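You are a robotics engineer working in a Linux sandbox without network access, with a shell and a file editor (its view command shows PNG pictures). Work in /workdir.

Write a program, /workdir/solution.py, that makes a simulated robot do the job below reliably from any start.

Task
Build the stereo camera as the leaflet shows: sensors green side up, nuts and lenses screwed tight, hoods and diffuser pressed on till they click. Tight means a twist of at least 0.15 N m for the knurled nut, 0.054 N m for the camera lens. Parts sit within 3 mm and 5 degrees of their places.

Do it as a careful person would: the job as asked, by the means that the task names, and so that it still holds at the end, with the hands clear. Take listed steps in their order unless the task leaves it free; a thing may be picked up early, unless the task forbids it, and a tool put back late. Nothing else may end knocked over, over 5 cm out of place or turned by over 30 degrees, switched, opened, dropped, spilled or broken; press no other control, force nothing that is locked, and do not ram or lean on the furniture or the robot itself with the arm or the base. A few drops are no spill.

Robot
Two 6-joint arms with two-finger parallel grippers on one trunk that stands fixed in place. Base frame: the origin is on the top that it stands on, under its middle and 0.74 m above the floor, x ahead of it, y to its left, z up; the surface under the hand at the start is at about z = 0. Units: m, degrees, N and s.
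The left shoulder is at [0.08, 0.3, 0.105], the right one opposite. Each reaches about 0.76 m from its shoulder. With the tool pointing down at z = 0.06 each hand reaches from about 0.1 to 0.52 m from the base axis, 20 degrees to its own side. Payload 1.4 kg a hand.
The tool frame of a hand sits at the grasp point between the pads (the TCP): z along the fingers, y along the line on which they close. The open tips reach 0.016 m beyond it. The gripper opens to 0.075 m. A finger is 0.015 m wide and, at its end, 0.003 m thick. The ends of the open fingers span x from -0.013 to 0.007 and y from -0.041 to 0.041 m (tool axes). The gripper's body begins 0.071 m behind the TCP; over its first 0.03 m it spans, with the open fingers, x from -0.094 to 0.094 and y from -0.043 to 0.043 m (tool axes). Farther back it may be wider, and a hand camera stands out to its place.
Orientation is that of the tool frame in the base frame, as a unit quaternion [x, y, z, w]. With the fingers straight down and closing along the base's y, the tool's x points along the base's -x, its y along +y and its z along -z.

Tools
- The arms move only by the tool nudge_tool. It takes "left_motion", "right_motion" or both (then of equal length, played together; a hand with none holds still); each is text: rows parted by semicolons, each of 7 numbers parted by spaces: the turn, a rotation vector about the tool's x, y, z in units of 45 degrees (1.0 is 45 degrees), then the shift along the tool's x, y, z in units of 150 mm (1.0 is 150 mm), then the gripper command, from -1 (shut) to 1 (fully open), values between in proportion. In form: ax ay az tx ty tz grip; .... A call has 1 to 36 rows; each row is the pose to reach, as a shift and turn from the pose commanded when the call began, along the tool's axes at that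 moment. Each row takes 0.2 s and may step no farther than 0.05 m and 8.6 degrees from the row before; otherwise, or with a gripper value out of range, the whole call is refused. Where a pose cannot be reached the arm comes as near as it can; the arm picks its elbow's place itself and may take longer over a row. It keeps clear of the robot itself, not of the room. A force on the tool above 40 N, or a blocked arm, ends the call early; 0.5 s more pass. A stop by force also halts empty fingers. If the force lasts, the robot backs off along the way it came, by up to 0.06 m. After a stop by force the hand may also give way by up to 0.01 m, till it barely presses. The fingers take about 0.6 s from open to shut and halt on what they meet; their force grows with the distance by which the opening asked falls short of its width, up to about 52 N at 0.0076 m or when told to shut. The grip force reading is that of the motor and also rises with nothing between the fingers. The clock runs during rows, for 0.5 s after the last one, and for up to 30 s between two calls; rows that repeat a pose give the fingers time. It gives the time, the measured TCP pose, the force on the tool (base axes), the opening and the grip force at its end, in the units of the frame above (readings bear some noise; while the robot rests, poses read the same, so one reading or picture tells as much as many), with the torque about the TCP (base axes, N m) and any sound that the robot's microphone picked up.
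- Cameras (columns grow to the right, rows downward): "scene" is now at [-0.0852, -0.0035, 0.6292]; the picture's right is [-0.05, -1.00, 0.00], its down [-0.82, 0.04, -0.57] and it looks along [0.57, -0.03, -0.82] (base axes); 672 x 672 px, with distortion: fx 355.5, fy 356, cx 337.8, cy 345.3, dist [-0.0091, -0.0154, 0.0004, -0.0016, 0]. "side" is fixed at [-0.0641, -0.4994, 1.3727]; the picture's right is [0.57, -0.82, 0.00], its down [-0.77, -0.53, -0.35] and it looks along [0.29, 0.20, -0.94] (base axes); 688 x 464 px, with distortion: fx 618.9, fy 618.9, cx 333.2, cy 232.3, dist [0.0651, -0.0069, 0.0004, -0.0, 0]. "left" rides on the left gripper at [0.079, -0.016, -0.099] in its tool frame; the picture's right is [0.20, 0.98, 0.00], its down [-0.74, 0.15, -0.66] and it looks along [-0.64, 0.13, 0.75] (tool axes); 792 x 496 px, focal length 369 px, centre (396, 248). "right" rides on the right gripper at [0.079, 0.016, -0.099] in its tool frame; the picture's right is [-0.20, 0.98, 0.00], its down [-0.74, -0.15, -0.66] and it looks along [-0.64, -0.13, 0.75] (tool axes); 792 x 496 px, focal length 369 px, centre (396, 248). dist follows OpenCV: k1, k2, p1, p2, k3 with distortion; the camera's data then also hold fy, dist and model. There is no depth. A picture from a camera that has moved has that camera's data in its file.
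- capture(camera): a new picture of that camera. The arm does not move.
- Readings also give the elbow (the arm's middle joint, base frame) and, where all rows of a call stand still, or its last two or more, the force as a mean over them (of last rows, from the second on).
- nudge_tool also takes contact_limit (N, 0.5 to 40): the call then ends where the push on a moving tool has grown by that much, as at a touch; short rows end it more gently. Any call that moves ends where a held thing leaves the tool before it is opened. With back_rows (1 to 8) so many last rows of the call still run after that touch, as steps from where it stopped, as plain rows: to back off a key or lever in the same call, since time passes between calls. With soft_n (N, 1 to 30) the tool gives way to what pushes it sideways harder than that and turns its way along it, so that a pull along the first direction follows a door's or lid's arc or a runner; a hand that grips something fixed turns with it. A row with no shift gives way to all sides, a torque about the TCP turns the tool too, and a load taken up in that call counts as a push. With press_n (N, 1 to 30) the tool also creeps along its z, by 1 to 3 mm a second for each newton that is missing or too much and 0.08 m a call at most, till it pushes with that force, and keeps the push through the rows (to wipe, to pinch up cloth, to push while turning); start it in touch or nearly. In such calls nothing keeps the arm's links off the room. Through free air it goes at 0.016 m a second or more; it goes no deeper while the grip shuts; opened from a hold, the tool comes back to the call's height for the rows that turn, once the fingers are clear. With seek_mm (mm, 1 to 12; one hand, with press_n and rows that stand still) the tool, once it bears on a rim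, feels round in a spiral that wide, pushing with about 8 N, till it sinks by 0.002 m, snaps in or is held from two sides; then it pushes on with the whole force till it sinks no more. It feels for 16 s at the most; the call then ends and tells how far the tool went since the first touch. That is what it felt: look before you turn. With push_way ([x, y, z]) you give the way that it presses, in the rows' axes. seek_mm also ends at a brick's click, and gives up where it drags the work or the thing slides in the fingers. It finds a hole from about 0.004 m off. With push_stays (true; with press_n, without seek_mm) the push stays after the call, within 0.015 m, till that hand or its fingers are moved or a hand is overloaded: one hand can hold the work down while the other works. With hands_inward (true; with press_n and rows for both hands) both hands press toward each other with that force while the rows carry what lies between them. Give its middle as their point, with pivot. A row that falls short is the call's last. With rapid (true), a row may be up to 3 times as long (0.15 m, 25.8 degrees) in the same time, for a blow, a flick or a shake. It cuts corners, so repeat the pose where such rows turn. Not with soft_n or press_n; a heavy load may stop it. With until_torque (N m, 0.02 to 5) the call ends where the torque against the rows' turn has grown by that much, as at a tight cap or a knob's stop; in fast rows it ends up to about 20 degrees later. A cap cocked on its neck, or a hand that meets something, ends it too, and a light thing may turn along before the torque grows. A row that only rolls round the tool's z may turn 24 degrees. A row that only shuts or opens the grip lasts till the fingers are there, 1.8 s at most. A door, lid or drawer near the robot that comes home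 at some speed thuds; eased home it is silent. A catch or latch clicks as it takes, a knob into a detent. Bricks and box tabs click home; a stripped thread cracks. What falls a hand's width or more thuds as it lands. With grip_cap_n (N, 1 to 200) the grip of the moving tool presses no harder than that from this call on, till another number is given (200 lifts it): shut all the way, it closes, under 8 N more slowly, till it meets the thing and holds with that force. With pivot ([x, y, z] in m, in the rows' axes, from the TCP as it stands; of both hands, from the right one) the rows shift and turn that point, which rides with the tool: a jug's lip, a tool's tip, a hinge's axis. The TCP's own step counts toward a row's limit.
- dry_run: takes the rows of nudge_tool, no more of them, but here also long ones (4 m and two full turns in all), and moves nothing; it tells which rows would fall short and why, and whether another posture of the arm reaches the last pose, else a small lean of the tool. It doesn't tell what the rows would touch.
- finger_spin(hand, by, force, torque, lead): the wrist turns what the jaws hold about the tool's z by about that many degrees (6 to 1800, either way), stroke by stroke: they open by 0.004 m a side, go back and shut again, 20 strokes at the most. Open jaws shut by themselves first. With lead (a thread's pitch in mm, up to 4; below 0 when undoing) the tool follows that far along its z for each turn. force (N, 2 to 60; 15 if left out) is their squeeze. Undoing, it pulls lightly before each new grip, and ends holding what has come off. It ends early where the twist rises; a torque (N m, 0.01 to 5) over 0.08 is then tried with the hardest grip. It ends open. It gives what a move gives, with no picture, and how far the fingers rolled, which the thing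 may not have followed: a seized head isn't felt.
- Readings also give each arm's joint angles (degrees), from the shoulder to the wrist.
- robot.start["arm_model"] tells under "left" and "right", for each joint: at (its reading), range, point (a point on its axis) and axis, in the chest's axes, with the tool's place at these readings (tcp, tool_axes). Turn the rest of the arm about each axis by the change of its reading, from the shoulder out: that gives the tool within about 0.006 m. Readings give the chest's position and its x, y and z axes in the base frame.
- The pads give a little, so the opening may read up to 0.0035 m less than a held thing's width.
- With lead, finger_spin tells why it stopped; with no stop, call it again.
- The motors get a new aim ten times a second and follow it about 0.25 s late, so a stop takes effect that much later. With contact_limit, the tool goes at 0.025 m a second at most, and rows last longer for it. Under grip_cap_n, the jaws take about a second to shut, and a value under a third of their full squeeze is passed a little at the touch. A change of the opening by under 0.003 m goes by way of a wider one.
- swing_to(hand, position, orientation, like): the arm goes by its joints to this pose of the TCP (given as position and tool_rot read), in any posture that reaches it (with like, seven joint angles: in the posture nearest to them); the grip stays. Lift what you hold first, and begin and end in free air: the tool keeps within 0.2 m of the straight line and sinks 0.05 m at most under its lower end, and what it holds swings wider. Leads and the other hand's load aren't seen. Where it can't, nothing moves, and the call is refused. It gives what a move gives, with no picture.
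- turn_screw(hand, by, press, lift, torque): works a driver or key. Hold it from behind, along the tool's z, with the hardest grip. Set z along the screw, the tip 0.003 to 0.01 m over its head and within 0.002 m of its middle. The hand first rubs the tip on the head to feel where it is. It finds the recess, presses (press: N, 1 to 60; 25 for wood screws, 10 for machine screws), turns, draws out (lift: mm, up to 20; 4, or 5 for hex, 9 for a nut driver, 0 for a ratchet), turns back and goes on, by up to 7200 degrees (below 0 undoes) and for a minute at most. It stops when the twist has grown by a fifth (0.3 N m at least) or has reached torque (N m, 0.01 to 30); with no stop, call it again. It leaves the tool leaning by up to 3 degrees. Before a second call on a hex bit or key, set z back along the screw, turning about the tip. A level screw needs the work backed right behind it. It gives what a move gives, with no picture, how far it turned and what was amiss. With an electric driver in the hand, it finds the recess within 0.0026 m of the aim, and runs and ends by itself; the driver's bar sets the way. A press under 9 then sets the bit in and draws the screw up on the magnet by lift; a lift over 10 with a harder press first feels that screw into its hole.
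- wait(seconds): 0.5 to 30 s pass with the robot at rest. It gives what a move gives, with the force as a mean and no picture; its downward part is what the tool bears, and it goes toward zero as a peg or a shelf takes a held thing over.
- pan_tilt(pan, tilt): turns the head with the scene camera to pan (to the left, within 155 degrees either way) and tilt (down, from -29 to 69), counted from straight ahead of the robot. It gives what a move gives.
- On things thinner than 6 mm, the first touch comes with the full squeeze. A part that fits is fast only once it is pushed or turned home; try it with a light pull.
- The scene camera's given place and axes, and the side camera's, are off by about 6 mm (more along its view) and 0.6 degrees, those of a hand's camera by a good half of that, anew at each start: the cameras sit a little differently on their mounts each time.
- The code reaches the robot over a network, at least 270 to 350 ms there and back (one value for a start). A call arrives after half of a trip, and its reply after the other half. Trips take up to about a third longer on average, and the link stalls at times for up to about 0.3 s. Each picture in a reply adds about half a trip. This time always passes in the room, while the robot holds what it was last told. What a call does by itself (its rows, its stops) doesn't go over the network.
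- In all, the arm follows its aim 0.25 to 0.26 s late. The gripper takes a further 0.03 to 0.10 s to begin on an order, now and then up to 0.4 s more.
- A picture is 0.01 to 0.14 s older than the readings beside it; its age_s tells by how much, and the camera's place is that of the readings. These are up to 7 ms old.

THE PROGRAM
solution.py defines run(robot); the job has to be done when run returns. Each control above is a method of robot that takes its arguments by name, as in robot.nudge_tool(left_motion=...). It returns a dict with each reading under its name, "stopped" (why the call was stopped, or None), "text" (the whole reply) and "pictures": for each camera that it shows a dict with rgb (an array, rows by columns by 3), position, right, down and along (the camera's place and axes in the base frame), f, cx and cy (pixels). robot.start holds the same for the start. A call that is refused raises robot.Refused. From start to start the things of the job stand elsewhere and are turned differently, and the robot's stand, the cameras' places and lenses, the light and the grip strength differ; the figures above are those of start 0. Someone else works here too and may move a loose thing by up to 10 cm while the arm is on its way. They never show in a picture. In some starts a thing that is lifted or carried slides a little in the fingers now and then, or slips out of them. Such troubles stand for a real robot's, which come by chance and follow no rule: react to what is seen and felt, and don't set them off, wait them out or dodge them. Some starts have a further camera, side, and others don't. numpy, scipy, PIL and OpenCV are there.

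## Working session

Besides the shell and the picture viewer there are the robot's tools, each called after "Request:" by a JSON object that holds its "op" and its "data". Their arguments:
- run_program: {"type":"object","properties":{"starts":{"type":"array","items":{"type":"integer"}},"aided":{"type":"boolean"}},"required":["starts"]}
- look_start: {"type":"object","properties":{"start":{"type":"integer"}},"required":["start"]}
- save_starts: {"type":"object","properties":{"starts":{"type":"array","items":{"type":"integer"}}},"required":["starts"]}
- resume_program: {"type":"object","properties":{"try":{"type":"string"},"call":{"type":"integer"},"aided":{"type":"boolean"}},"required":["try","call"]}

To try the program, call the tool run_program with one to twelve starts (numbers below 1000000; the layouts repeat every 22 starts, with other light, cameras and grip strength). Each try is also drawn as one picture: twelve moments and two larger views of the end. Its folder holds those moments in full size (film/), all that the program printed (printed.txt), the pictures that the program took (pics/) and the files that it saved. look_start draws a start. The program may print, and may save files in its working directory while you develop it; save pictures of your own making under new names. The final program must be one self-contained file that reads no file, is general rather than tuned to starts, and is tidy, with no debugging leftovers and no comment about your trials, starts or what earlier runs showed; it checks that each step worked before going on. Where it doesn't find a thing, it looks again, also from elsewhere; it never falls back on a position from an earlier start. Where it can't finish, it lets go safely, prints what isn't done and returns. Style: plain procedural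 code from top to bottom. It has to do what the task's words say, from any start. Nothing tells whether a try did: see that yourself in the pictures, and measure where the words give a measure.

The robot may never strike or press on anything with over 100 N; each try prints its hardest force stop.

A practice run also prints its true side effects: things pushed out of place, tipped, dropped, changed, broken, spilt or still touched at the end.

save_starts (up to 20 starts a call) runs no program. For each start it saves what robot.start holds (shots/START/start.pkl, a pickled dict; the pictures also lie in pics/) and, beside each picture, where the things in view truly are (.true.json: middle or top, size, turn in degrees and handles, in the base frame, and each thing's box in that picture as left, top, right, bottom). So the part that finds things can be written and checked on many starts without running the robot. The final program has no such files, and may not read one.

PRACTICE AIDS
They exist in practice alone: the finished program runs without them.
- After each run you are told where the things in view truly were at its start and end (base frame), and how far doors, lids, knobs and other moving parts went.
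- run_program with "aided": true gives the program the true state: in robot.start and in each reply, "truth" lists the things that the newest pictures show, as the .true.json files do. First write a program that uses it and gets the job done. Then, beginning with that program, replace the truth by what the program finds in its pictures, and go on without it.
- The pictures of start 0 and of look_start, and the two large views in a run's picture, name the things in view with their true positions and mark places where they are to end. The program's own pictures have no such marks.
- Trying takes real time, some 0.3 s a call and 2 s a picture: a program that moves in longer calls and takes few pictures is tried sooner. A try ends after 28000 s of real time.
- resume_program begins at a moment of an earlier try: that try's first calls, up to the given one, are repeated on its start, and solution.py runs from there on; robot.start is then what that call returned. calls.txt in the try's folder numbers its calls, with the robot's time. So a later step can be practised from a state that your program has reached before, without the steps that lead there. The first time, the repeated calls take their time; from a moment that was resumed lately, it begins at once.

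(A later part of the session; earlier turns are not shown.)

```bash
cd /workdir; cat src/a_base.py src/b_parts.py
```

```text
"""Builds the stereo camera from its loose parts with two arms.

Lengths are in mm and angles in radians, except where the robot is spoken to.
Poses are 4 x 4 matrices. A part's frame has its origin in the middle of its
underside, z up and x along its long side.
"""
import math
import re
from contextlib import suppress
from types import SimpleNamespace as Record

import cv2
import numpy as np
from scipy.spatial.transform import Rotation

DEG = np.pi / 180
UP = np.array([0.0, 0, 1])


class Setback(Exception):
    """Something did not go as planned, and the step has to be tried again."""


class NoWay(Setback):
    """The arm cannot get where it was meant to go."""


# ---------------------------------------------------------------- poses

def pose(x=0.0, y=0.0, z=0.0, yaw=0.0):
    c, s = np.cos(yaw), np.sin(yaw)
    return np.array([[c, -s, 0, x], [s, c, 0, y], [0, 0, 1, z], [0, 0, 0, 1.0]])


def frame(rotation, position):
    T = np.eye(4)
    T[:3, :3], T[:3, 3] = rotation, position
    return T


def inverse(T):
    return frame(T[:3, :3].T, -T[:3, :3].T @ T[:3, 3])


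def turn(vector):
    return cv2.Rodrigues(np.array(vector, float))[0]


def about(axis, angle):
    """The rotation about the x, y or z axis (0, 1, 2)."""
    R, i, j = np.eye(3), (axis + 1) % 3, (axis + 2) % 3
    R[i, i] = R[j, j] = math.cos(angle)
    R[j, i] = math.sin(angle)
    R[i, j] = -R[j, i]
    return R


def twist(v):
    """The pose for a shift v[:3] and a rotation vector v[3:]."""
    return frame(turn(v[3:]), v[:3])


def untwist(T):
    return np.r_[T[:3, 3], Rotation.from_matrix(T[:3, :3]).as_rotvec()]


def apply(T, points):
    return np.asarray(points, float) @ T[:3, :3].T + T[:3, 3]


def yaw_of(T):
    return np.arctan2(T[1, 0], T[0, 0])


def wrap(angle, period=2 * np.pi):
    return (angle + period / 2) % period - period / 2


def length(v):
    return np.linalg.norm(v, axis=-1)


def apart(A, B):
    """Distance and angle between two poses."""
    cosine = (np.sum(A[:3, :3] * B[:3, :3]) - 1) / 2
    return length(A[:3, 3] - B[:3, 3]), np.arccos(np.clip(cosine, -1, 1))


def raised(T, height):
    return pose(z=height) @ T


# ---------------------------------------------------------------- the arms

SIDE = {"left": 1, "right": -1}
DOWN = np.diag([-1.0, 1, -1, 1])
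UPPER_ARM, FOREARM, WRIST_DROP = 264.0, np.array([245.0, 0, 60]), 74.0
WRIST_TO_TCP = np.array([44.0, 0, 166.3])
JOINT_RANGE = DEG * np.array([[-145, -85, -64, -176, -86, -116], [145, 115, 83, -3, 86, 116]])
TIP = 15.5  # the fingertips, beyond the TCP
ARM_ERROR = np.r_[np.full(6, 2 * DEG), np.full(4, 0.4 * DEG), 5, 5, 4, np.full(3, 0.6 * DEG)]


def arm_base(hand):
    return np.array([60.0, 300.0 * SIDE[hand], 105.0])


def chain(hand, q):
    """The tool's pose, and a point on and the direction of each joint's axis."""
    yawed = about(2, q[0])
    upper, fore, wrist = (yawed @ about(1, a) for a in np.cumsum(q[1:4]))
    rolled = wrist @ about(0, q[4])
    tool = rolled @ about(2, q[5]) @ DOWN[:3, :3]
    points = np.cumsum([arm_base(hand), 20 * yawed[:, 0], UPPER_ARM * upper[:, 2],
                        fore @ FOREARM, -WRIST_DROP * wrist[:, 2], (0, 0, 0)], axis=0)
    axes = np.array([(0, 0, 1), *[yawed[:, 1]] * 3, wrist[:, 0], rolled[:, 2]])
    return frame(tool, points[5] + tool @ WRIST_TO_TCP), points, axes


def joints_for(hand, T):
    """Joint angles that put the tool at T; where the arm is too short, the elbow's is out of its range."""
    d = T[:3, 3] - T[:3, :3] @ WRIST_TO_TCP - arm_base(hand)
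    yaw = np.arctan2(d[1], d[0])
    M = about(2, -yaw) @ T[:3, :3] @ DOWN[:3, :3]
    pitch = np.arctan2(M[0, 2], M[2, 2])
    x = np.hypot(d[0], d[1]) - 20 + WRIST_DROP * np.sin(pitch)
    z = d[2] + WRIST_DROP * np.cos(pitch)
    span = np.hypot(x, z)
    cosine = (UPPER_ARM ** 2 + span ** 2 - FOREARM @ FOREARM) / (2 * UPPER_ARM * span)
    upper = np.arctan2(x, z) - np.arccos(min(cosine, 1))
    fore = np.arctan2(FOREARM[2], FOREARM[0]) - np.arctan2(z - UPPER_ARM * np.cos(upper),
                                                           x - UPPER_ARM * np.sin(upper))
    return np.array([yaw, upper, fore - upper, pitch - fore,
                     -np.arcsin(np.clip(M[1, 2], -1, 1)), np.arctan2(M[1, 0], M[1, 1])])


def slack(q):
    """How far the nearest joint is from the end of its range."""
    return np.minimum(q - JOINT_RANGE[0], JOINT_RANGE[1] - q).min()


def gravity_load(hand, q):
    """Torque of the arm's weight (N m) on the four joints that bear it."""
    T, points, axes = chain(hand, q)
    middles = np.array([*(points[1:4] + points[2:5]) / 2, points[4],
                        points[4] + T[:3, :3] @ (10, 0, 70)])
    weights = np.triu(np.tile([1.3, 1.0, 0.45, 0.35, 0.7], (4, 1))) * 0.00981
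    levers = weights @ middles - weights.sum(1)[:, None] * points[1:5]
    return axes[1:5, 1] * levers[:, 0] - axes[1:5, 0] * levers[:, 1]


def true_chain(arm, q, load):
    """chain() with the arm's errors: joint offsets, sag under load and its base's place."""
    T, points, axes = chain(arm.hand, q + arm.error[:6] + np.r_[0, arm.error[6:10] * load, 0])
    home = pose(*arm_base(arm.hand))
    base = home @ twist(arm.error[10:]) @ inverse(home)
    return base @ T, apply(base, points), axes @ base[:3, :3].T


def true_pose(arm, reading):
    q = joints_for(arm.hand, reading)
    return true_chain(arm, q, gravity_load(arm.hand, q))[0]


def reading_for(arm, T):
    """What the tool reads when it truly is at T."""
    reading = T
    for _ in range(3):
        if joints_for(arm.hand, reading)[2] < -75 * DEG:
            break
        reading = reading @ inverse(true_pose(arm, reading)) @ T
    return reading


def joints_at(arm, T):
    """What the joints read when the tool truly is at T."""
    return joints_for(arm.hand, reading_for(arm, T))


def tool_down(x, y, z, yaw, pitch=0.0):
    """Fingers down, leaning forward by pitch; at yaw 0 the hand's camera looks along +x."""
    return pose(x, y, z, yaw) @ twist((0, 0, 0, 0, -pitch, 0)) @ DOWN


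def beads(a, b, count, radius):
    return np.c_[np.linspace(a, b, count), np.full(count, radius)]


def arm_balls(hand, q):
    """Balls (x, y, z, radius) round an arm's links, from its foot to its hand's motor."""
    T, points, axes = chain(hand, q)
    forearm = about(2, q[0]) @ about(1, q[1] + q[2])
    return np.vstack([beads(arm_base(hand) - (0, 0, 70), points[1], 2, 48), beads(points[1], points[2], 7, 45)[1:],
                      beads(points[2] + 60 * forearm[:, 2], points[3], 7, 42),
                      beads(points[4] + 45 * axes[4], points[4], 2, 38), (*apply(T, (-44, 0, -120)), 35)])


def robot_balls(hand, q, opening=75):
    """Balls round an arm and its hand."""
    finger = (-70, 0, -70, 38), (-20, 0, -65, 38), (-12, 5, -25, 27), (0, 0, 2, 16)
    balls = np.array([(86, 0, -106, 30), (35, 0, -115, 22)]
                     + [(x, side * (opening / 2 + y), z, r) for side in (-1, 1) for x, y, z, r in finger])
    return np.vstack([arm_balls(hand, q), np.c_[apply(chain(hand, q)[0], balls[:, :3]), balls[:, 3]]])


MAST = np.vstack([(0, 0, 10, 56), (0, 0, 45, 45), beads((-10, 0, 75), (-150, 0, 540), 20, 27)])


# ---------------------------------------------------------------- the parts

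# Colours, as ranges of brightness, redness and greenness (logarithms, against the table's).
ANY = None
COLOURS = {
    "table": [(-0.6, 0.35, -0.06, 0.07, -0.03, 0.03)],
    "steel": [(-0.9, 1.3, 0.17, 0.42, -0.1, 0.0)],
    "mirror": [(-0.9, -0.25, -0.05, 0.3, -0.07, 0.02)],
    "dark": [(-3, -0.8, -0.2, 0.35, -0.14, 0.05), (-0.8, -0.4, 0.12, 0.3, -0.1, 0.0)],
    "hole": [(-3, 0.1, -0.2, 0.6, -0.2, 0.1)],
    "white": [(0.25, 1.3, 0.25, 0.5, -0.07, 0.01)],
    "shade": [(-0.5, 0.7, 0.15, 0.5, -0.07, 0.01)],
    "paper": [(0.1, 0.9, 0.28, 0.45, -0.07, 0.0)],
    "green": [(-1.1, 0.3, -0.25, 0.5, 0.1, 0.7)],
    "teal": [(-0.6, 0.3, -0.85, -0.1, 0.15, 0.55), (0.5, 1.0, 0.0, 0.4, -0.07, 0.2)],
    "blue": [(-1.3, 0.1, -0.8, -0.25, -0.11, 0.02)],
    "glass": [(-1.4, -0.3, -0.6, -0.12, -0.2, -0.07)],
    "brass": [(-1.3, 0.8, 0.45, 1.9, 0.08, 0.45)],
    "gleam": [(-1.3, 0.8, 0.45, 1.9, 0.08, 0.45), (0.3, 1.3, 0.2, 0.9, -0.07, 0.2)],
    "orange": [(-1.0, 0.3, 1.35, 2.4, 0.0, 0.35)],
    "wood": [(-1.2, 0.4, 0.5, 1.3, -0.05, 0.1)],
    "wall": [(-1.1, -0.65, 0.36, 0.52, -0.07, -0.01)],
}


def box(x, y, z0, z1, half_x, half_y, top, side=None):
    return Record(kind="box", x=x, y=y, z0=z0, z1=z1, a=half_x, b=half_y, top=top, side=side or top)


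def rod(x, y, z0, z1, radius, top, side=None):
    return Record(kind="rod", x=x, y=y, z0=z0, z1=z1, a=radius, b=radius, top=top, side=side or top)


def disc(x, z, radius, colour):
    return rod(x, 0, z, z, radius, colour)


def square(z, half, colour):
    return box(0, 0, z, z, half, half, colour)


def kind_of(name, colour, shape, rest=0.0, period=None):
    """rest is the height at which such a part lies ready, period the turn that maps it onto itself."""
    return Record(name=name, colour=colour, shape=shape, rest=rest, period=period,
                  height=max(e.z1 for e in shape), width=2 * max(e.b for e in shape),
                  radius=max(np.hypot(e.a, e.b) if e.kind == "box" else e.a for e in shape))


KINDS = {k.name: k for k in [
    kind_of("back plate", "steel",
            [box(0, 0, 1, 7.4, 125.3, 27.1, "steel"), square(10.2, 17.4, "steel"), square(12.8, 19, "steel"),
             *[rod(x, 0, 8, 28, 1.4, "steel") for x in (-75, -45, 45, 75)],
             *[rod(x, 0, 8, 54, 2.4, "steel") for x in (-108, 108)]], period=np.pi),
    kind_of("sensor board", "green",
            [box(0, 0, 0.4, 7.6, 19.9, 17.9, "green", ANY), box(0, 0, 8, 8, 5.5, 4.5, ANY),
             disc(-15, 7.7, 1.9, ANY), disc(15, 7.7, 1.9, ANY)], period=np.pi),
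    kind_of("light filter", "white",
            [box(0, 0, 0.3, 3.6, 20, 12, "white", ANY), disc(0, 4, 7.9, "teal"),
             disc(-15, 3.8, 1.9, ANY), disc(15, 3.8, 1.9, ANY)], rest=14, period=np.pi),
    kind_of("lens holder", "dark",
            [box(0, 0, 0.3, 3.6, 19.9, 6.9, "dark"), disc(-15, 3.7, 2, "dark"), disc(15, 3.7, 2, "dark"),
             rod(0, 0, 0, 23.9, 10.45, "dark"), disc(0, 24, 6.2, "dark")], period=np.pi),
    kind_of("projector", "blue",
            [box(0, 0, 0.7, 25.9, 17, 17, "blue"), rod(0, 0, 25.9, 44.9, 8.9, ANY),
             disc(0, 46, 7.95, ANY), disc(0, 46, 5, ANY)], period=np.pi / 2),
    kind_of("spacer", "brass", [rod(0, 0, 0, 29, 7.9, "gleam", "brass"), disc(0, 29, 2.8, ANY)]),
    kind_of("front plate", "orange",
            [box(0, 0, 0.1, 4.9, 125.8, 27.8, "orange"), disc(0, 5, 9.9, ANY),
             *[e for s in (-1, 1) for e in (disc(108 * s, 5, 3, ANY), rod(60 * s, 0, 5, 9, 17.95, "orange"),
                                            disc(60 * s, 9.1, 15.3, ANY))]], rest=14, period=np.pi),
    kind_of("nut", "steel", [rod(0, 0, 5.1, 15, 12, "steel", "mirror"), disc(0, 15, 2.65, "hole")]),
    kind_of("lens", "dark", [rod(0, 0, 13.9, 32.6, 13.5, "dark"), rod(0, 0, 10.2, 13.9, 13.6, ANY),
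                             rod(0, 0, 6, 10, 12.2, "dark"), rod(0, 0, 0, 6, 6, ANY), disc(0, 33, 10.1, "glass")]),
    kind_of("hood", "dark", [rod(0, 0, 0.2, 36, 21.45, "dark"), disc(0, 36, 18, ANY)]),
    kind_of("diffuser", "white", [rod(0, 0, 0, 12.2, 12.1, "white", "shade")]),
]}


def step_of(name, places, home, entry, tip, holds, fix=None, stop=0.0, tight=None, squeeze=None):
    """A step of the leaflet.

    places: along the back plate; home, entry: the height of the part's underside when it is home and when
    it first meets the work; tip: the fingertips' height on the part; holds: (yaw, width); stop: how far above
    home it stops by itself; tight: N m as read at the wrist; squeeze: N while it is turned.
    """
    return Record(kind=KINDS[name], places=places, home=home, lift=entry - home, tip=tip, holds=holds,
                  fix=fix, stop=stop, tight=tight, squeeze=squeeze)


STEPS = [
    step_of("sensor board", (-60, 60), 8, 28, 1.5, [(0, 36), (90, 40)]),
    step_of("light filter", (-60, 60), 16, 28, 0.8, [(0, 24), (90, 40)]),
    step_of("lens holder", (-60, 60), 20, 28, 10, [(0, 21), (45, 21), (90, 21), (135, 21)]),
    step_of("projector", (0,), 8, 12, 12, [(0, 34)]),
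    step_of("spacer", (-108, 108), 8, 54, 12, [(0, 16)]),
    step_of("front plate", (0,), 37, 54, -3, [(0, 55.6)]),
    step_of("nut", (-108, 108), 42, 54, 6, [(0, 24)], "screw", stop=5.6, tight=0.26, squeeze=40),
    step_of("lens", (-60, 60), 37.7, 44, 17, [(0, 28)], "screw", stop=3.2, tight=0.15, squeeze=25),
    step_of("hood", (-60, 60), 42, 71, 14, [(0, 42.8)], "click", stop=2),
    step_of("diffuser", (0,), 46, 54, 3, [(0, 24.2)], "click", stop=2),
]
ARM_FEET = [box(60, y, 0, 8, 37, 101, ANY) for y in (-300, 300)]


def shifted(shape, x, z):
    return [Record(**{**vars(e), "x": e.x + x, "z0": e.z0 + z, "z1": e.z1 + z}) for e in shape]
```

```bash
cd /workdir; cat src/c_edges.py src/d_motion.py src/e_views.py
```

```text
# ---------------------------------------------------------------- fitting shapes to pictures

# The outline of the finger on the +y side, in tool axes, counted from its pad.
FINGER = np.array([(6.41, 23.47, -50.25), (6.52, 7.54, -12.58), (6.35, 2.7, 15.07),
                   (5.04, 0.3, 15.51), (-6.63, -0.33, 12.81), (-49.33, 2.16, -35.04)])


def project(view, points):
    """Pixels and depths of points."""
    X = apply(view.inverse, points)
    depth = np.maximum(X[..., 2], 1.0)
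    return X[..., :2] / depth[..., None] * view.f + view.centre, depth


def place_camera(view, T):
    view.pose, view.inverse = T, inverse(T)


def on_level(view, pixels, z):
    """Where the rays through pixels meet the height z."""
    rays = (np.asarray(pixels, float) - view.centre) / view.f
    rays = np.concatenate([rays, np.ones_like(rays[..., :1])], -1) @ view.pose[:3, :3].T
    eye = view.pose[:3, 3]
    return eye + rays * ((z - eye[2]) / np.minimum(rays[..., 2:], -1e-3))


def segment(a, b, step):
    a, b = np.array(a, float), np.array(b, float)
    count = max(3, int(length(b - a) / step))
    along = (np.arange(count)[:, None] + 0.5) / count
    return np.hstack([a + along * (b - a), np.tile((b - a) / length(b - a), (count, 1))])


def outline(shape, eye, step):
    """Points on a shape's edges and contours as seen from eye, each with its tangent."""
    out = []
    for e in shape:
        levels = {e.z0, e.z1}
        if e.kind == "box":
            corners = [(e.x + i * e.a, e.y + j * e.b) for i, j in ((-1, -1), (1, -1), (1, 1), (-1, 1))]
            out += [segment((*corners[i - 1], z), (*corners[i], z), step) for i in range(4) for z in levels]
            uprights = corners
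        else:
            angles = np.linspace(0, 2 * np.pi, max(10, int(2 * np.pi * e.a / step)), endpoint=False)
            c, s, o = np.cos(angles), np.sin(angles), 0 * angles
            if e.a > 2.6 or e.z0 == e.z1:
                out += [np.c_[e.x + e.a * c, e.y + e.a * s, o + z, -s, c, o] for z in levels]
            toward = np.arctan2(eye[1] - e.y, eye[0] - e.x)
            aside = np.arccos(min(1, e.a / np.hypot(eye[0] - e.x, eye[1] - e.y)))
            uprights = [(e.x + e.a * np.cos(a), e.y + e.a * np.sin(a)) for a in (toward - aside, toward + aside)]
        if e.z1 - e.z0 > 7:
            out += [segment((*p, e.z0), (*p, e.z1), step) for p in uprights]
    return np.vstack(out)


def hidden(shape, eye, points, grow=-0.15):
    """Which points lie behind the solids of a shape."""
    out = np.zeros(len(points), bool)
    d = eye - points + 1e-9
    for e in shape:
        if e.z0 == e.z1:
            continue
        offset = points[:, :2] - (e.x, e.y)
        spans = [((e.z0 - grow - points[:, 2]) / d[:, 2], (e.z1 + grow - points[:, 2]) / d[:, 2])]
        if e.kind == "box":
            spans += [((-h - grow - offset[:, i]) / d[:, i], (h + grow - offset[:, i]) / d[:, i])
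                      for i, h in enumerate((e.a, e.b))]
        else:
            A, B = (d[:, :2] ** 2).sum(1), (offset * d[:, :2]).sum(1)
            root = np.sqrt(np.maximum(B * B - A * ((offset ** 2).sum(1) - (e.a + grow) ** 2), 0))
            spans.append(((-B - root) / A, (-B + root) / A))
        spans = np.sort(spans, axis=1)
        out |= np.minimum(spans[:, 1].min(0), 1) > np.maximum(spans[:, 0].max(0), 0)
    return out


def in_picture(view, pixels):
    """Which pixels lie in the picture and are not covered by the robot."""
    rows, columns = view.covered.shape
    u, v = np.round(pixels).astype(int).T
    inside = (u > 3) & (u < columns - 4) & (v > 3) & (v < rows - 4)
    return inside & ~view.covered[np.clip(v, 0, rows - 1), np.clip(u, 0, columns - 1)]


def with_normals(view, T, edges):
    pixels = project(view, apply(T, edges[:, :3]))[0]
    tangents = project(view, apply(T, edges[:, :3] + 0.1 * edges[:, 3:]))[0] - pixels
    return edges[:, :3], pixels, tangents[:, ::-1] * (-1, 1) / (length(tangents)[:, None] + 1e-9)


def visible_edges(view, shape, T, others=(), spacing=4.0):
    """The visible edge points of a shape at T: in its own frame, as pixels, and their normals."""
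    eye = view.pose[:3, 3]
    own_eye = apply(inverse(T), eye)
    edges = outline(shape, own_eye, spacing * max(project(view, T[:3, 3])[1], 120) / view.f)
    pixels, depth = project(view, apply(T, edges[:, :3]))
    edges = edges[in_picture(view, pixels) & (depth > 30)]
    edges = edges[~hidden(shape, own_eye, edges[:, :3])]
    for other, U in others:
        edges = edges[~hidden(other, apply(inverse(U), eye), apply(inverse(U) @ T, edges[:, :3]))]
    return with_normals(view, T, edges)


def nearest_edges(view, pixels, normals, reach):
    """For each pixel: how far along its normal the picture has an edge, and how clear it is."""
    steps = np.arange(-reach - 1.5, reach + 1.6, 0.5)
    profile = 0
    for aside in (-1.2, 0, 1.2):
        at = ((pixels + aside * normals[:, ::-1] * (-1, 1))[:, None]
              + steps[:, None] * normals[:, None]).astype(np.float32)
        profile = profile + cv2.remap(view.smooth, at, None, cv2.INTER_LINEAR,
                                      borderMode=cv2.BORDER_REPLICATE) / 3
    slope, steps = length(profile[:, 2:] - profile[:, :-2]), steps[2:-2]
    before, here, after = slope[:, :-2], slope[:, 1:-1], slope[:, 2:]
    merit = ((here >= before) & (here > after)) * np.minimum(here, 20) * np.exp(-(steps / reach) ** 2)
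    best = np.arange(len(pixels)), merit.argmax(1)
    a, b, c = before[best], here[best], after[best]
    found = merit[best] > 0
    return (found * (steps[best[1]] + 0.25 * (a - c) / np.minimum(a - 2 * b + c, -1e-6)),
            found * np.clip((b - 2) / 6, 0, 1))


def pixel_slopes(view, T, points):
    """How the pixels of points change with a twist of their frame T (N x 2 x 6)."""
    X = apply(view.inverse @ T, points)
    J = np.zeros((len(X), 2, 3))
    J[:, 0, 0] = J[:, 1, 1] = view.f / X[:, 2]
    J[:, :, 2] = -view.f * X[:, :2] / X[:, 2:] ** 2
    J = J @ (view.inverse @ T)[:3, :3]
    return np.concatenate([J, np.cross(points[:, None], J)], axis=2)


def best_shift(view, pixels, normals, reach):
    """The shift within reach that lays most of the edge points on edges of the picture."""
    corner = np.floor(pixels.min(0)).astype(int) - reach - 2
    size = np.ceil(pixels.max(0)).astype(int) + reach + 3 - corner
    patch = cv2.warpAffine(view.smooth, np.float32([[1, 0, -corner[0]], [0, 1, -corner[1]]]),
                           tuple(size), borderMode=cv2.BORDER_REPLICATE)
    gx, gy = cv2.Sobel(patch, -1, 1, 0) / 8, cv2.Sobel(patch, -1, 0, 1) / 8
    xx, xy, yy = (gx * gx).sum(2), (gx * gy).sum(2), (gy * gy).sum(2)
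    bins = np.round(np.arctan2(normals[:, 1], normals[:, 0]) / np.pi * 8).astype(int) % 8
    score = np.zeros((2 * reach + 1, 2 * reach + 1), np.float32)
    for k in set(bins):
        c, s = np.cos(k * np.pi / 8), np.sin(k * np.pi / 8)
        across = c * c * xx + 2 * c * s * xy + s * s * yy
        strength = np.clip(np.sqrt(np.maximum(2 * across - xx - yy, 0)) / 7, 0, 1).astype(np.float32)
        strength = cv2.GaussianBlur(strength, (0, 0), 1.2)
        for u, v in np.round(pixels[bins == k]).astype(int) - corner - reach:
            score += strength[v:v + 2 * reach + 1, u:u + 2 * reach + 1]
    v, u = np.unravel_index(score.argmax(), score.shape)
    return np.array([u - reach, v - reach]), score.max() / len(pixels)


def fit_edges(view, edges_at, T, sigma, search=0, reaches=(4, 3, 2, 2, 1.5)):
    """Moves T, by about sigma in its own axes, till the edges_at(T) lie on the picture's.

    Returns the pose, the share of the edges that was found, and the pose's covariance.
    """
    prior, start = np.diag(1 / np.square(sigma)), T
    support, covariance = 0.0, np.diag(np.square(sigma))
    for reach in ([None] if search else []) + list(reaches):
        points, pixels, normals = edges_at(T)
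        if len(points) < 12:
            return start, 0.0, covariance
        if reach is None:
            offsets, clear = normals @ best_shift(view, pixels, normals, search)[0], np.ones(len(points))
        else:
            offsets, clear = nearest_edges(view, pixels, normals, reach)
        J = np.einsum("ni,nij->nj", normals, pixel_slopes(view, T, points))
        step, drift = np.zeros(6), untwist(inverse(start) @ T)
        for _ in range(4):
            weights = clear / (1 + ((offsets - J @ step) / (0.35 * (reach or 99))) ** 2)
            weights = weights * 6 * min(1, 40 / len(points))
            covariance = np.linalg.inv(J.T @ (J * weights[:, None]) + prior)
            step = covariance @ (J.T @ (weights * offsets) - prior @ drift)
        T = T @ twist(step)
        support = np.mean((np.abs(offsets - J @ step) < 1.0) & (clear > 0.25))
    return T, support, covariance


def fit_shape(view, shape, T, sigma, others=(), **options):
    return fit_edges(view, lambda U: visible_edges(view, shape, U, others), T, sigma, **options)


def finger_points(opening, side):
    return (FINGER + (0, opening / 2, 0)) * (1, side, 1)


def finger_edges(view, opening, T):
    lines = [finger_points(opening, side) for side in (-1, 1)]
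    edges = np.vstack([segment(a, b, 1.2) for line in lines for a, b in zip(line, line[1:])])
    return with_normals(view, T, edges[edges[:, 2] > -25])


def gripper_mask(view, tool, opening):
    """The pixels that a hand's own gripper covers in its camera."""
    mask = np.zeros(view.smooth.shape[:2], np.uint8)
    body = [(x, y, z) for x in (-45, 15) for y in (-50, 50) for z in (-85, -68)]
    fingers = [np.vstack([finger_points(opening, side), [(x, side * (opening / 2 + 27), -64) for x in (-50, 7)]])
               for side in (-1, 1)]
    for points in (body, *fingers):
        corners = project(view, apply(tool, points))[0]
        cv2.fillConvexPoly(mask, cv2.convexHull(np.round(corners).astype(np.int32)), 1)
    return cv2.dilate(mask, np.ones((7, 7), np.uint8)) > 0


# ---------------------------------------------------------------- moving

def note(world, reply):
    """Keeps the readings of a reply."""
    for hand, arm in world.arms.items():
        arm.reading = frame(Rotation.from_quat(reply[hand + "_tool_rot"]).as_matrix(),
                            1000 * np.array(reply[hand + "_position"]))
        arm.opening = 1000 * reply[hand + "_opening"]
        arm.force = np.array(reply[hand + "_ft_force"])
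        arm.torque = np.array(reply[hand + "_wrist_torque"])
    world.clicks += "snap" in str(reply.get("heard"))
    return reply


def tool_pose(arm):
    return true_pose(arm, arm.reading)


def straight(A, B, step=40.0, angle=7.5 * DEG):
    """Poses on the straight way from A to B, without A."""
    distance, turned = apart(A, B)
    count = max(1, int(np.ceil(max(distance / step, turned / angle))))
    rotation = untwist(inverse(A) @ B)[3:]
    return [frame(A[:3, :3] @ turn(rotation * t), A[:3, 3] + t * (B[:3, 3] - A[:3, 3]))
            for t in np.arange(1, count + 1) / count]


def motion(arm, commands):
    """The robot's rows for commanded poses."""
    rows, last = [], np.zeros(3)
    for T in commands:
        shift, rotation = np.split(untwist(inverse(arm.command) @ T), 2)
        last = rotation if length(rotation - last) < np.pi else rotation * (1 - 2 * np.pi / length(rotation))
        rows.append(" ".join(f"{v:.6f}" for v in (*last / (45 * DEG), *shift / 150, arm.grip)))
    return {arm.hand + "_motion": "; ".join(rows)}


def admits(world, arm, commands):
    """How many of these poses the robot says that it can pass without meeting itself."""
    some = np.unique(np.linspace(len(commands) - 1, 0, 36).round().astype(int))
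    text = world.robot.dry_run(**motion(arm, [commands[k] for k in some]))["text"]
    meeting = re.search(r"row (\d+): the arm would meet", text)
    return some[int(meeting[1]) - 1] if meeting else len(commands)


def play(world, arm, commands, opening=None, step=40.0, **options):
    """Moves the tool through commanded poses, by at most step a row. False if it was stopped."""
    if opening is not None:
        arm.grip = np.clip(opening / 37.5 - 1, -1, 1)
    angle = (22 if options.get("rapid") else 8) * DEG
    poses = [T for A, B in zip([arm.command, *commands], commands) for T in straight(A, B, step, angle)]
    for first in range(0, len(poses), 36):
        reply = note(world, world.robot.nudge_tool(**motion(arm, poses[first:first + 36]), **options))
        stopped = bool(reply["stopped"]) or any("out of reach" in key for key in reply)
        arm.command = arm.reading if stopped else poses[first:first + 36][-1]
        if arm.load and (arm.opening < arm.load.width - 6 or "left the tool" in str(reply["stopped"])):
            world.lost, arm.load = Record(arm=arm, pose=tool_pose(arm) @ arm.load.pose), None
            play(world, arm, [arm.command] * 3)
            raise Setback("the part left the fingers")
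        if stopped:
            return False
    return True


def follow(world, arm, poses, **options):
    """Moves the tool through true poses."""
    if not play(world, arm, [reading_for(arm, T) for T in poses], **options):
        raise Setback("the arm was stopped on its way")


def settle(world, arm, goal, within=0.6, tries=3):
    """Shakes off the joints' friction till the fingertips stand over where they do at the goal."""
    command, wanted = arm.command, reading_for(arm, goal)
    for attempt in range(tries):
        if length((apply(arm.reading, (0, 0, TIP)) - apply(wanted, (0, 0, TIP)))[:2]) < within:
            break
        lack = untwist(inverse(arm.reading) @ wanted) * (1 + 0.4 * attempt)
        play(world, arm, [command @ twist(lack)] * 2 + [command])


def set_opening(world, arm, opening, **options):
    play(world, arm, [arm.command], opening, **options)


def take_aim(world, arm):
    """Makes the present pose the commanded one."""
    arm.command = arm.reading
    note(world, world.robot.swing_to(hand=arm.hand, position=list(arm.command[:3, 3] / 1000),
                                     orientation=list(Rotation.from_matrix(arm.command[:3, :3]).as_quat())))


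def leaned(hand, T, angle):
    """T leaned forward about the TCP, away from the arm's base."""
    out = (T[:3, 3] - T[:3, :3] @ WRIST_TO_TCP - arm_base(hand))[:2]
    return frame(turn(angle * np.r_[out[1], -out[0], 0] / length(out)) @ T[:3, :3], T[:3, 3])


def within_reach(arm, T):
    """T, leaned forward as little as lets the arm get there; None if that does not help."""
    for angle in np.arange(0, 36, 3) * DEG:
        if slack(joints_at(arm, leaned(arm.hand, T, angle))) > 0:
            return leaned(arm.hand, T, angle)
    return None


# ---------------------------------------------------------------- pictures and calibration

def given_pose(picture):
    axes = np.c_[picture["right"], picture["down"], picture["along"]]
    return frame(Rotation.from_matrix(axes).as_matrix(), 1000 * np.array(picture["position"]))


def camera_motion(shot):
    """Where a shot's camera stood, and how that moves with each of its errors (shift, turn)."""
    owner = shot.owner
    if owner.hand is None:
        T = shot.given @ twist(owner.error)
        axes, centre = T[:3, :3].T, T[:3, 3]
        return T, np.block([[axes, 0 * axes], [np.cross(centre, axes), axes]])
    tool, points, axes = true_chain(owner, shot.q, shot.load)
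    joints, unit = np.c_[np.cross(points, axes), axes], np.eye(3)
    return tool @ owner.mount, np.block([[joints], [joints[1:5] * shot.load[:, None]], [unit, 0 * unit],
                                         [np.cross(arm_base(owner.hand), unit), unit]])


def refresh(view):
    """Brings a view up to date with the calibration."""
    place_camera(view, camera_motion(view.shot)[0])
    view.covered = np.zeros(view.rgb.shape[:2], bool)
    if view.shot.owner.hand:
        view.tool = view.pose @ inverse(view.shot.owner.mount)
        view.covered = gripper_mask(view, view.tool, view.opening)
    return view


def look(world, owner):
    """Takes a picture with an arm's camera or with the head's."""
    name = owner.hand or "scene"
    picture = world.robot.capture(camera=name)["pictures"][name]
    rgb, f, centre = picture["rgb"], picture["f"], np.array([picture["cx"], picture["cy"]]) - 0.5
    if "dist" in picture:
        lens = [np.array([[f, 0, centre[0]], [0, fy, centre[1]], [0, 0, 1]]) for fy in (picture["fy"], f)]
        rgb = cv2.undistort(rgb, lens[0], np.array(picture["dist"]), None, lens[1])
    shot = Record(owner=owner, given=given_pose(picture), f=f, centre=centre)
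    view = Record(shot=shot, rgb=rgb, f=f, centre=centre, tones=tones_of(rgb),
                  joints={hand: joints_for(hand, arm.reading) for hand, arm in world.arms.items()},
                  smooth=cv2.GaussianBlur(np.sqrt(rgb.astype(np.float32) + 8) * 16, (0, 0), 0.7))
    if owner.hand:
        shot.q = joints_for(owner.hand, shot.given @ inverse(owner.given_mount))
        shot.load = gravity_load(owner.hand, shot.q)
        view.opening = owner.opening
    return refresh(view)


def add_sighting(world, view, thing, T):
    """Records that a thing on the table shows as if it stood at T."""
    points = np.array([[0, 0, 0.7 * thing.kind.height]])
    if "plate" in thing.kind.name:
        points = visible_edges(view, thing.kind.shape, T)[0]
        points = points[np.argsort(points[:, 0])[np.linspace(0, len(points) - 1, 6).astype(int)]]
    for point, pixel in zip(points, project(view, apply(T, points))[0]):
        world.sightings.append(Record(shot=view.shot, spot=thing.spot, point=point, pixel=pixel))


def calibrate(world, rounds=3):
    """Finds the errors of arms and head, and the things' places, that best explain all sightings."""
    seen = world.sightings
    owners = [*world.arms.values(), world.head]
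    spots = list({id(s.spot): s.spot for s in seen}.values())
    shots = {id(s.shot): s.shot for s in seen}
    sizes = [len(o.error) for o in owners] + [3] * len(spots)
    columns = {id(item): np.arange(end - size, end)
               for item, size, end in zip(owners + spots, sizes, np.cumsum(sizes))}
    prior = np.concatenate([o.sigma for o in owners] + [(200, 200, 0.5)] * len(spots)) ** -2.0
    f = np.array([s.shot.f for s in seen])
    measured = np.array([s.pixel - s.shot.centre for s in seen]) / f[:, None]
    for number in range(rounds):
        cameras = {key: camera_motion(shot) for key, shot in shots.items()}
        C = np.array([cameras[id(s.shot)][0] for s in seen])
        X = np.array([apply(s.spot.pose, s.point) for s in seen])
        moves = np.zeros((len(seen), 3, len(prior)))
        for s, x, move in zip(seen, X, moves):
            motion, arm = cameras[id(s.shot)][1], x - s.spot.pose[:3, 3]
            skew = np.array([[0, -x[2], x[1]], [x[2], 0, -x[0]], [-x[1], x[0], 0]])
            move[:, columns[id(s.shot.owner)]] = skew @ motion[:, 3:].T - motion[:, :3].T
            move[:2, columns[id(s.spot)]] = (1, 0, -arm[1]), (0, 1, arm[0])
        local = np.einsum("nji,nj->ni", C[:, :3, :3], X - C[:, :3, 3])
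        moves = np.einsum("nji,njk->nik", C[:, :3, :3], moves)
        expected = local[:, :2] / local[:, 2:]
        noise = np.hypot(0.0025, 0.4 / local[:, 2:])
        misfit = (measured - expected) / noise
        J = (moves[:, :2] - expected[:, :, None] * moves[:, 2:]) / (local[:, 2:] * noise)[:, :, None]
        weights = np.repeat(1 / (1 + (length(misfit) / (2 * 2 ** (rounds - 1 - number))) ** 2), 2)
        J, errors = J.reshape(-1, len(prior)), np.concatenate([o.error for o in owners] + [np.zeros(3 * len(spots))])
        step = np.linalg.solve(J.T @ (J * weights[:, None]) + np.diag(prior),
                               J.T @ (weights * misfit.ravel()) - prior * errors)
        for owner in owners:
            owner.error = owner.error + step[columns[id(owner)]]
        for spot in spots:
            dx, dy, dyaw = step[columns[id(spot)]]
            spot.pose = pose(dx, dy) @ spot.pose @ pose(yaw=dyaw)
    return length(misfit)


def calibrate_mount(arm, view):
    """Finds the camera's place on the hand from the fingers' outline; False if that is not clear."""
    sigma = (3, 3, 3, 0.3 * DEG, 0.3 * DEG, 0.3 * DEG)
    fits = [fit_edges(view, lambda T: finger_edges(view, view.opening, T),
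                      twist([*depth * view.pose[:3, 2], 0, 0, 0]) @ view.tool, sigma, search=25)
            for depth in (-6, 0, 6)]
    tool, support, _ = max(fits, key=lambda fit: fit[1])
    if support > 0.7:
        arm.mount = inverse(tool) @ view.pose
    return support > 0.7


def new_world(robot):
    start = robot.start
    world = Record(robot=robot, arms={}, things=[], sightings=[], surveyed=False,
                   head=Record(hand=None, error=np.zeros(6), sigma=np.r_[5, 5, 8, np.full(3, 0.6 * DEG)]),
                   leaflet=None, heights=new_map(TALL), work_kind=KINDS["back plate"], work_yaw=0.0,
                   to_do=[(step, place) for step in STEPS for place in step.places],
                   placed=False, lost=None, clicks=0, aim=None, failed=[])
    for hand in SIDE:
        world.arms[hand] = Record(hand=hand, error=np.zeros(16), sigma=ARM_ERROR, grip=1.0, load=None)
    note(world, start)
    for hand, arm in world.arms.items():
        arm.command = arm.reading
        arm.mount = arm.given_mount = inverse(arm.reading) @ given_pose(start["pictures"][hand])
    return world
```

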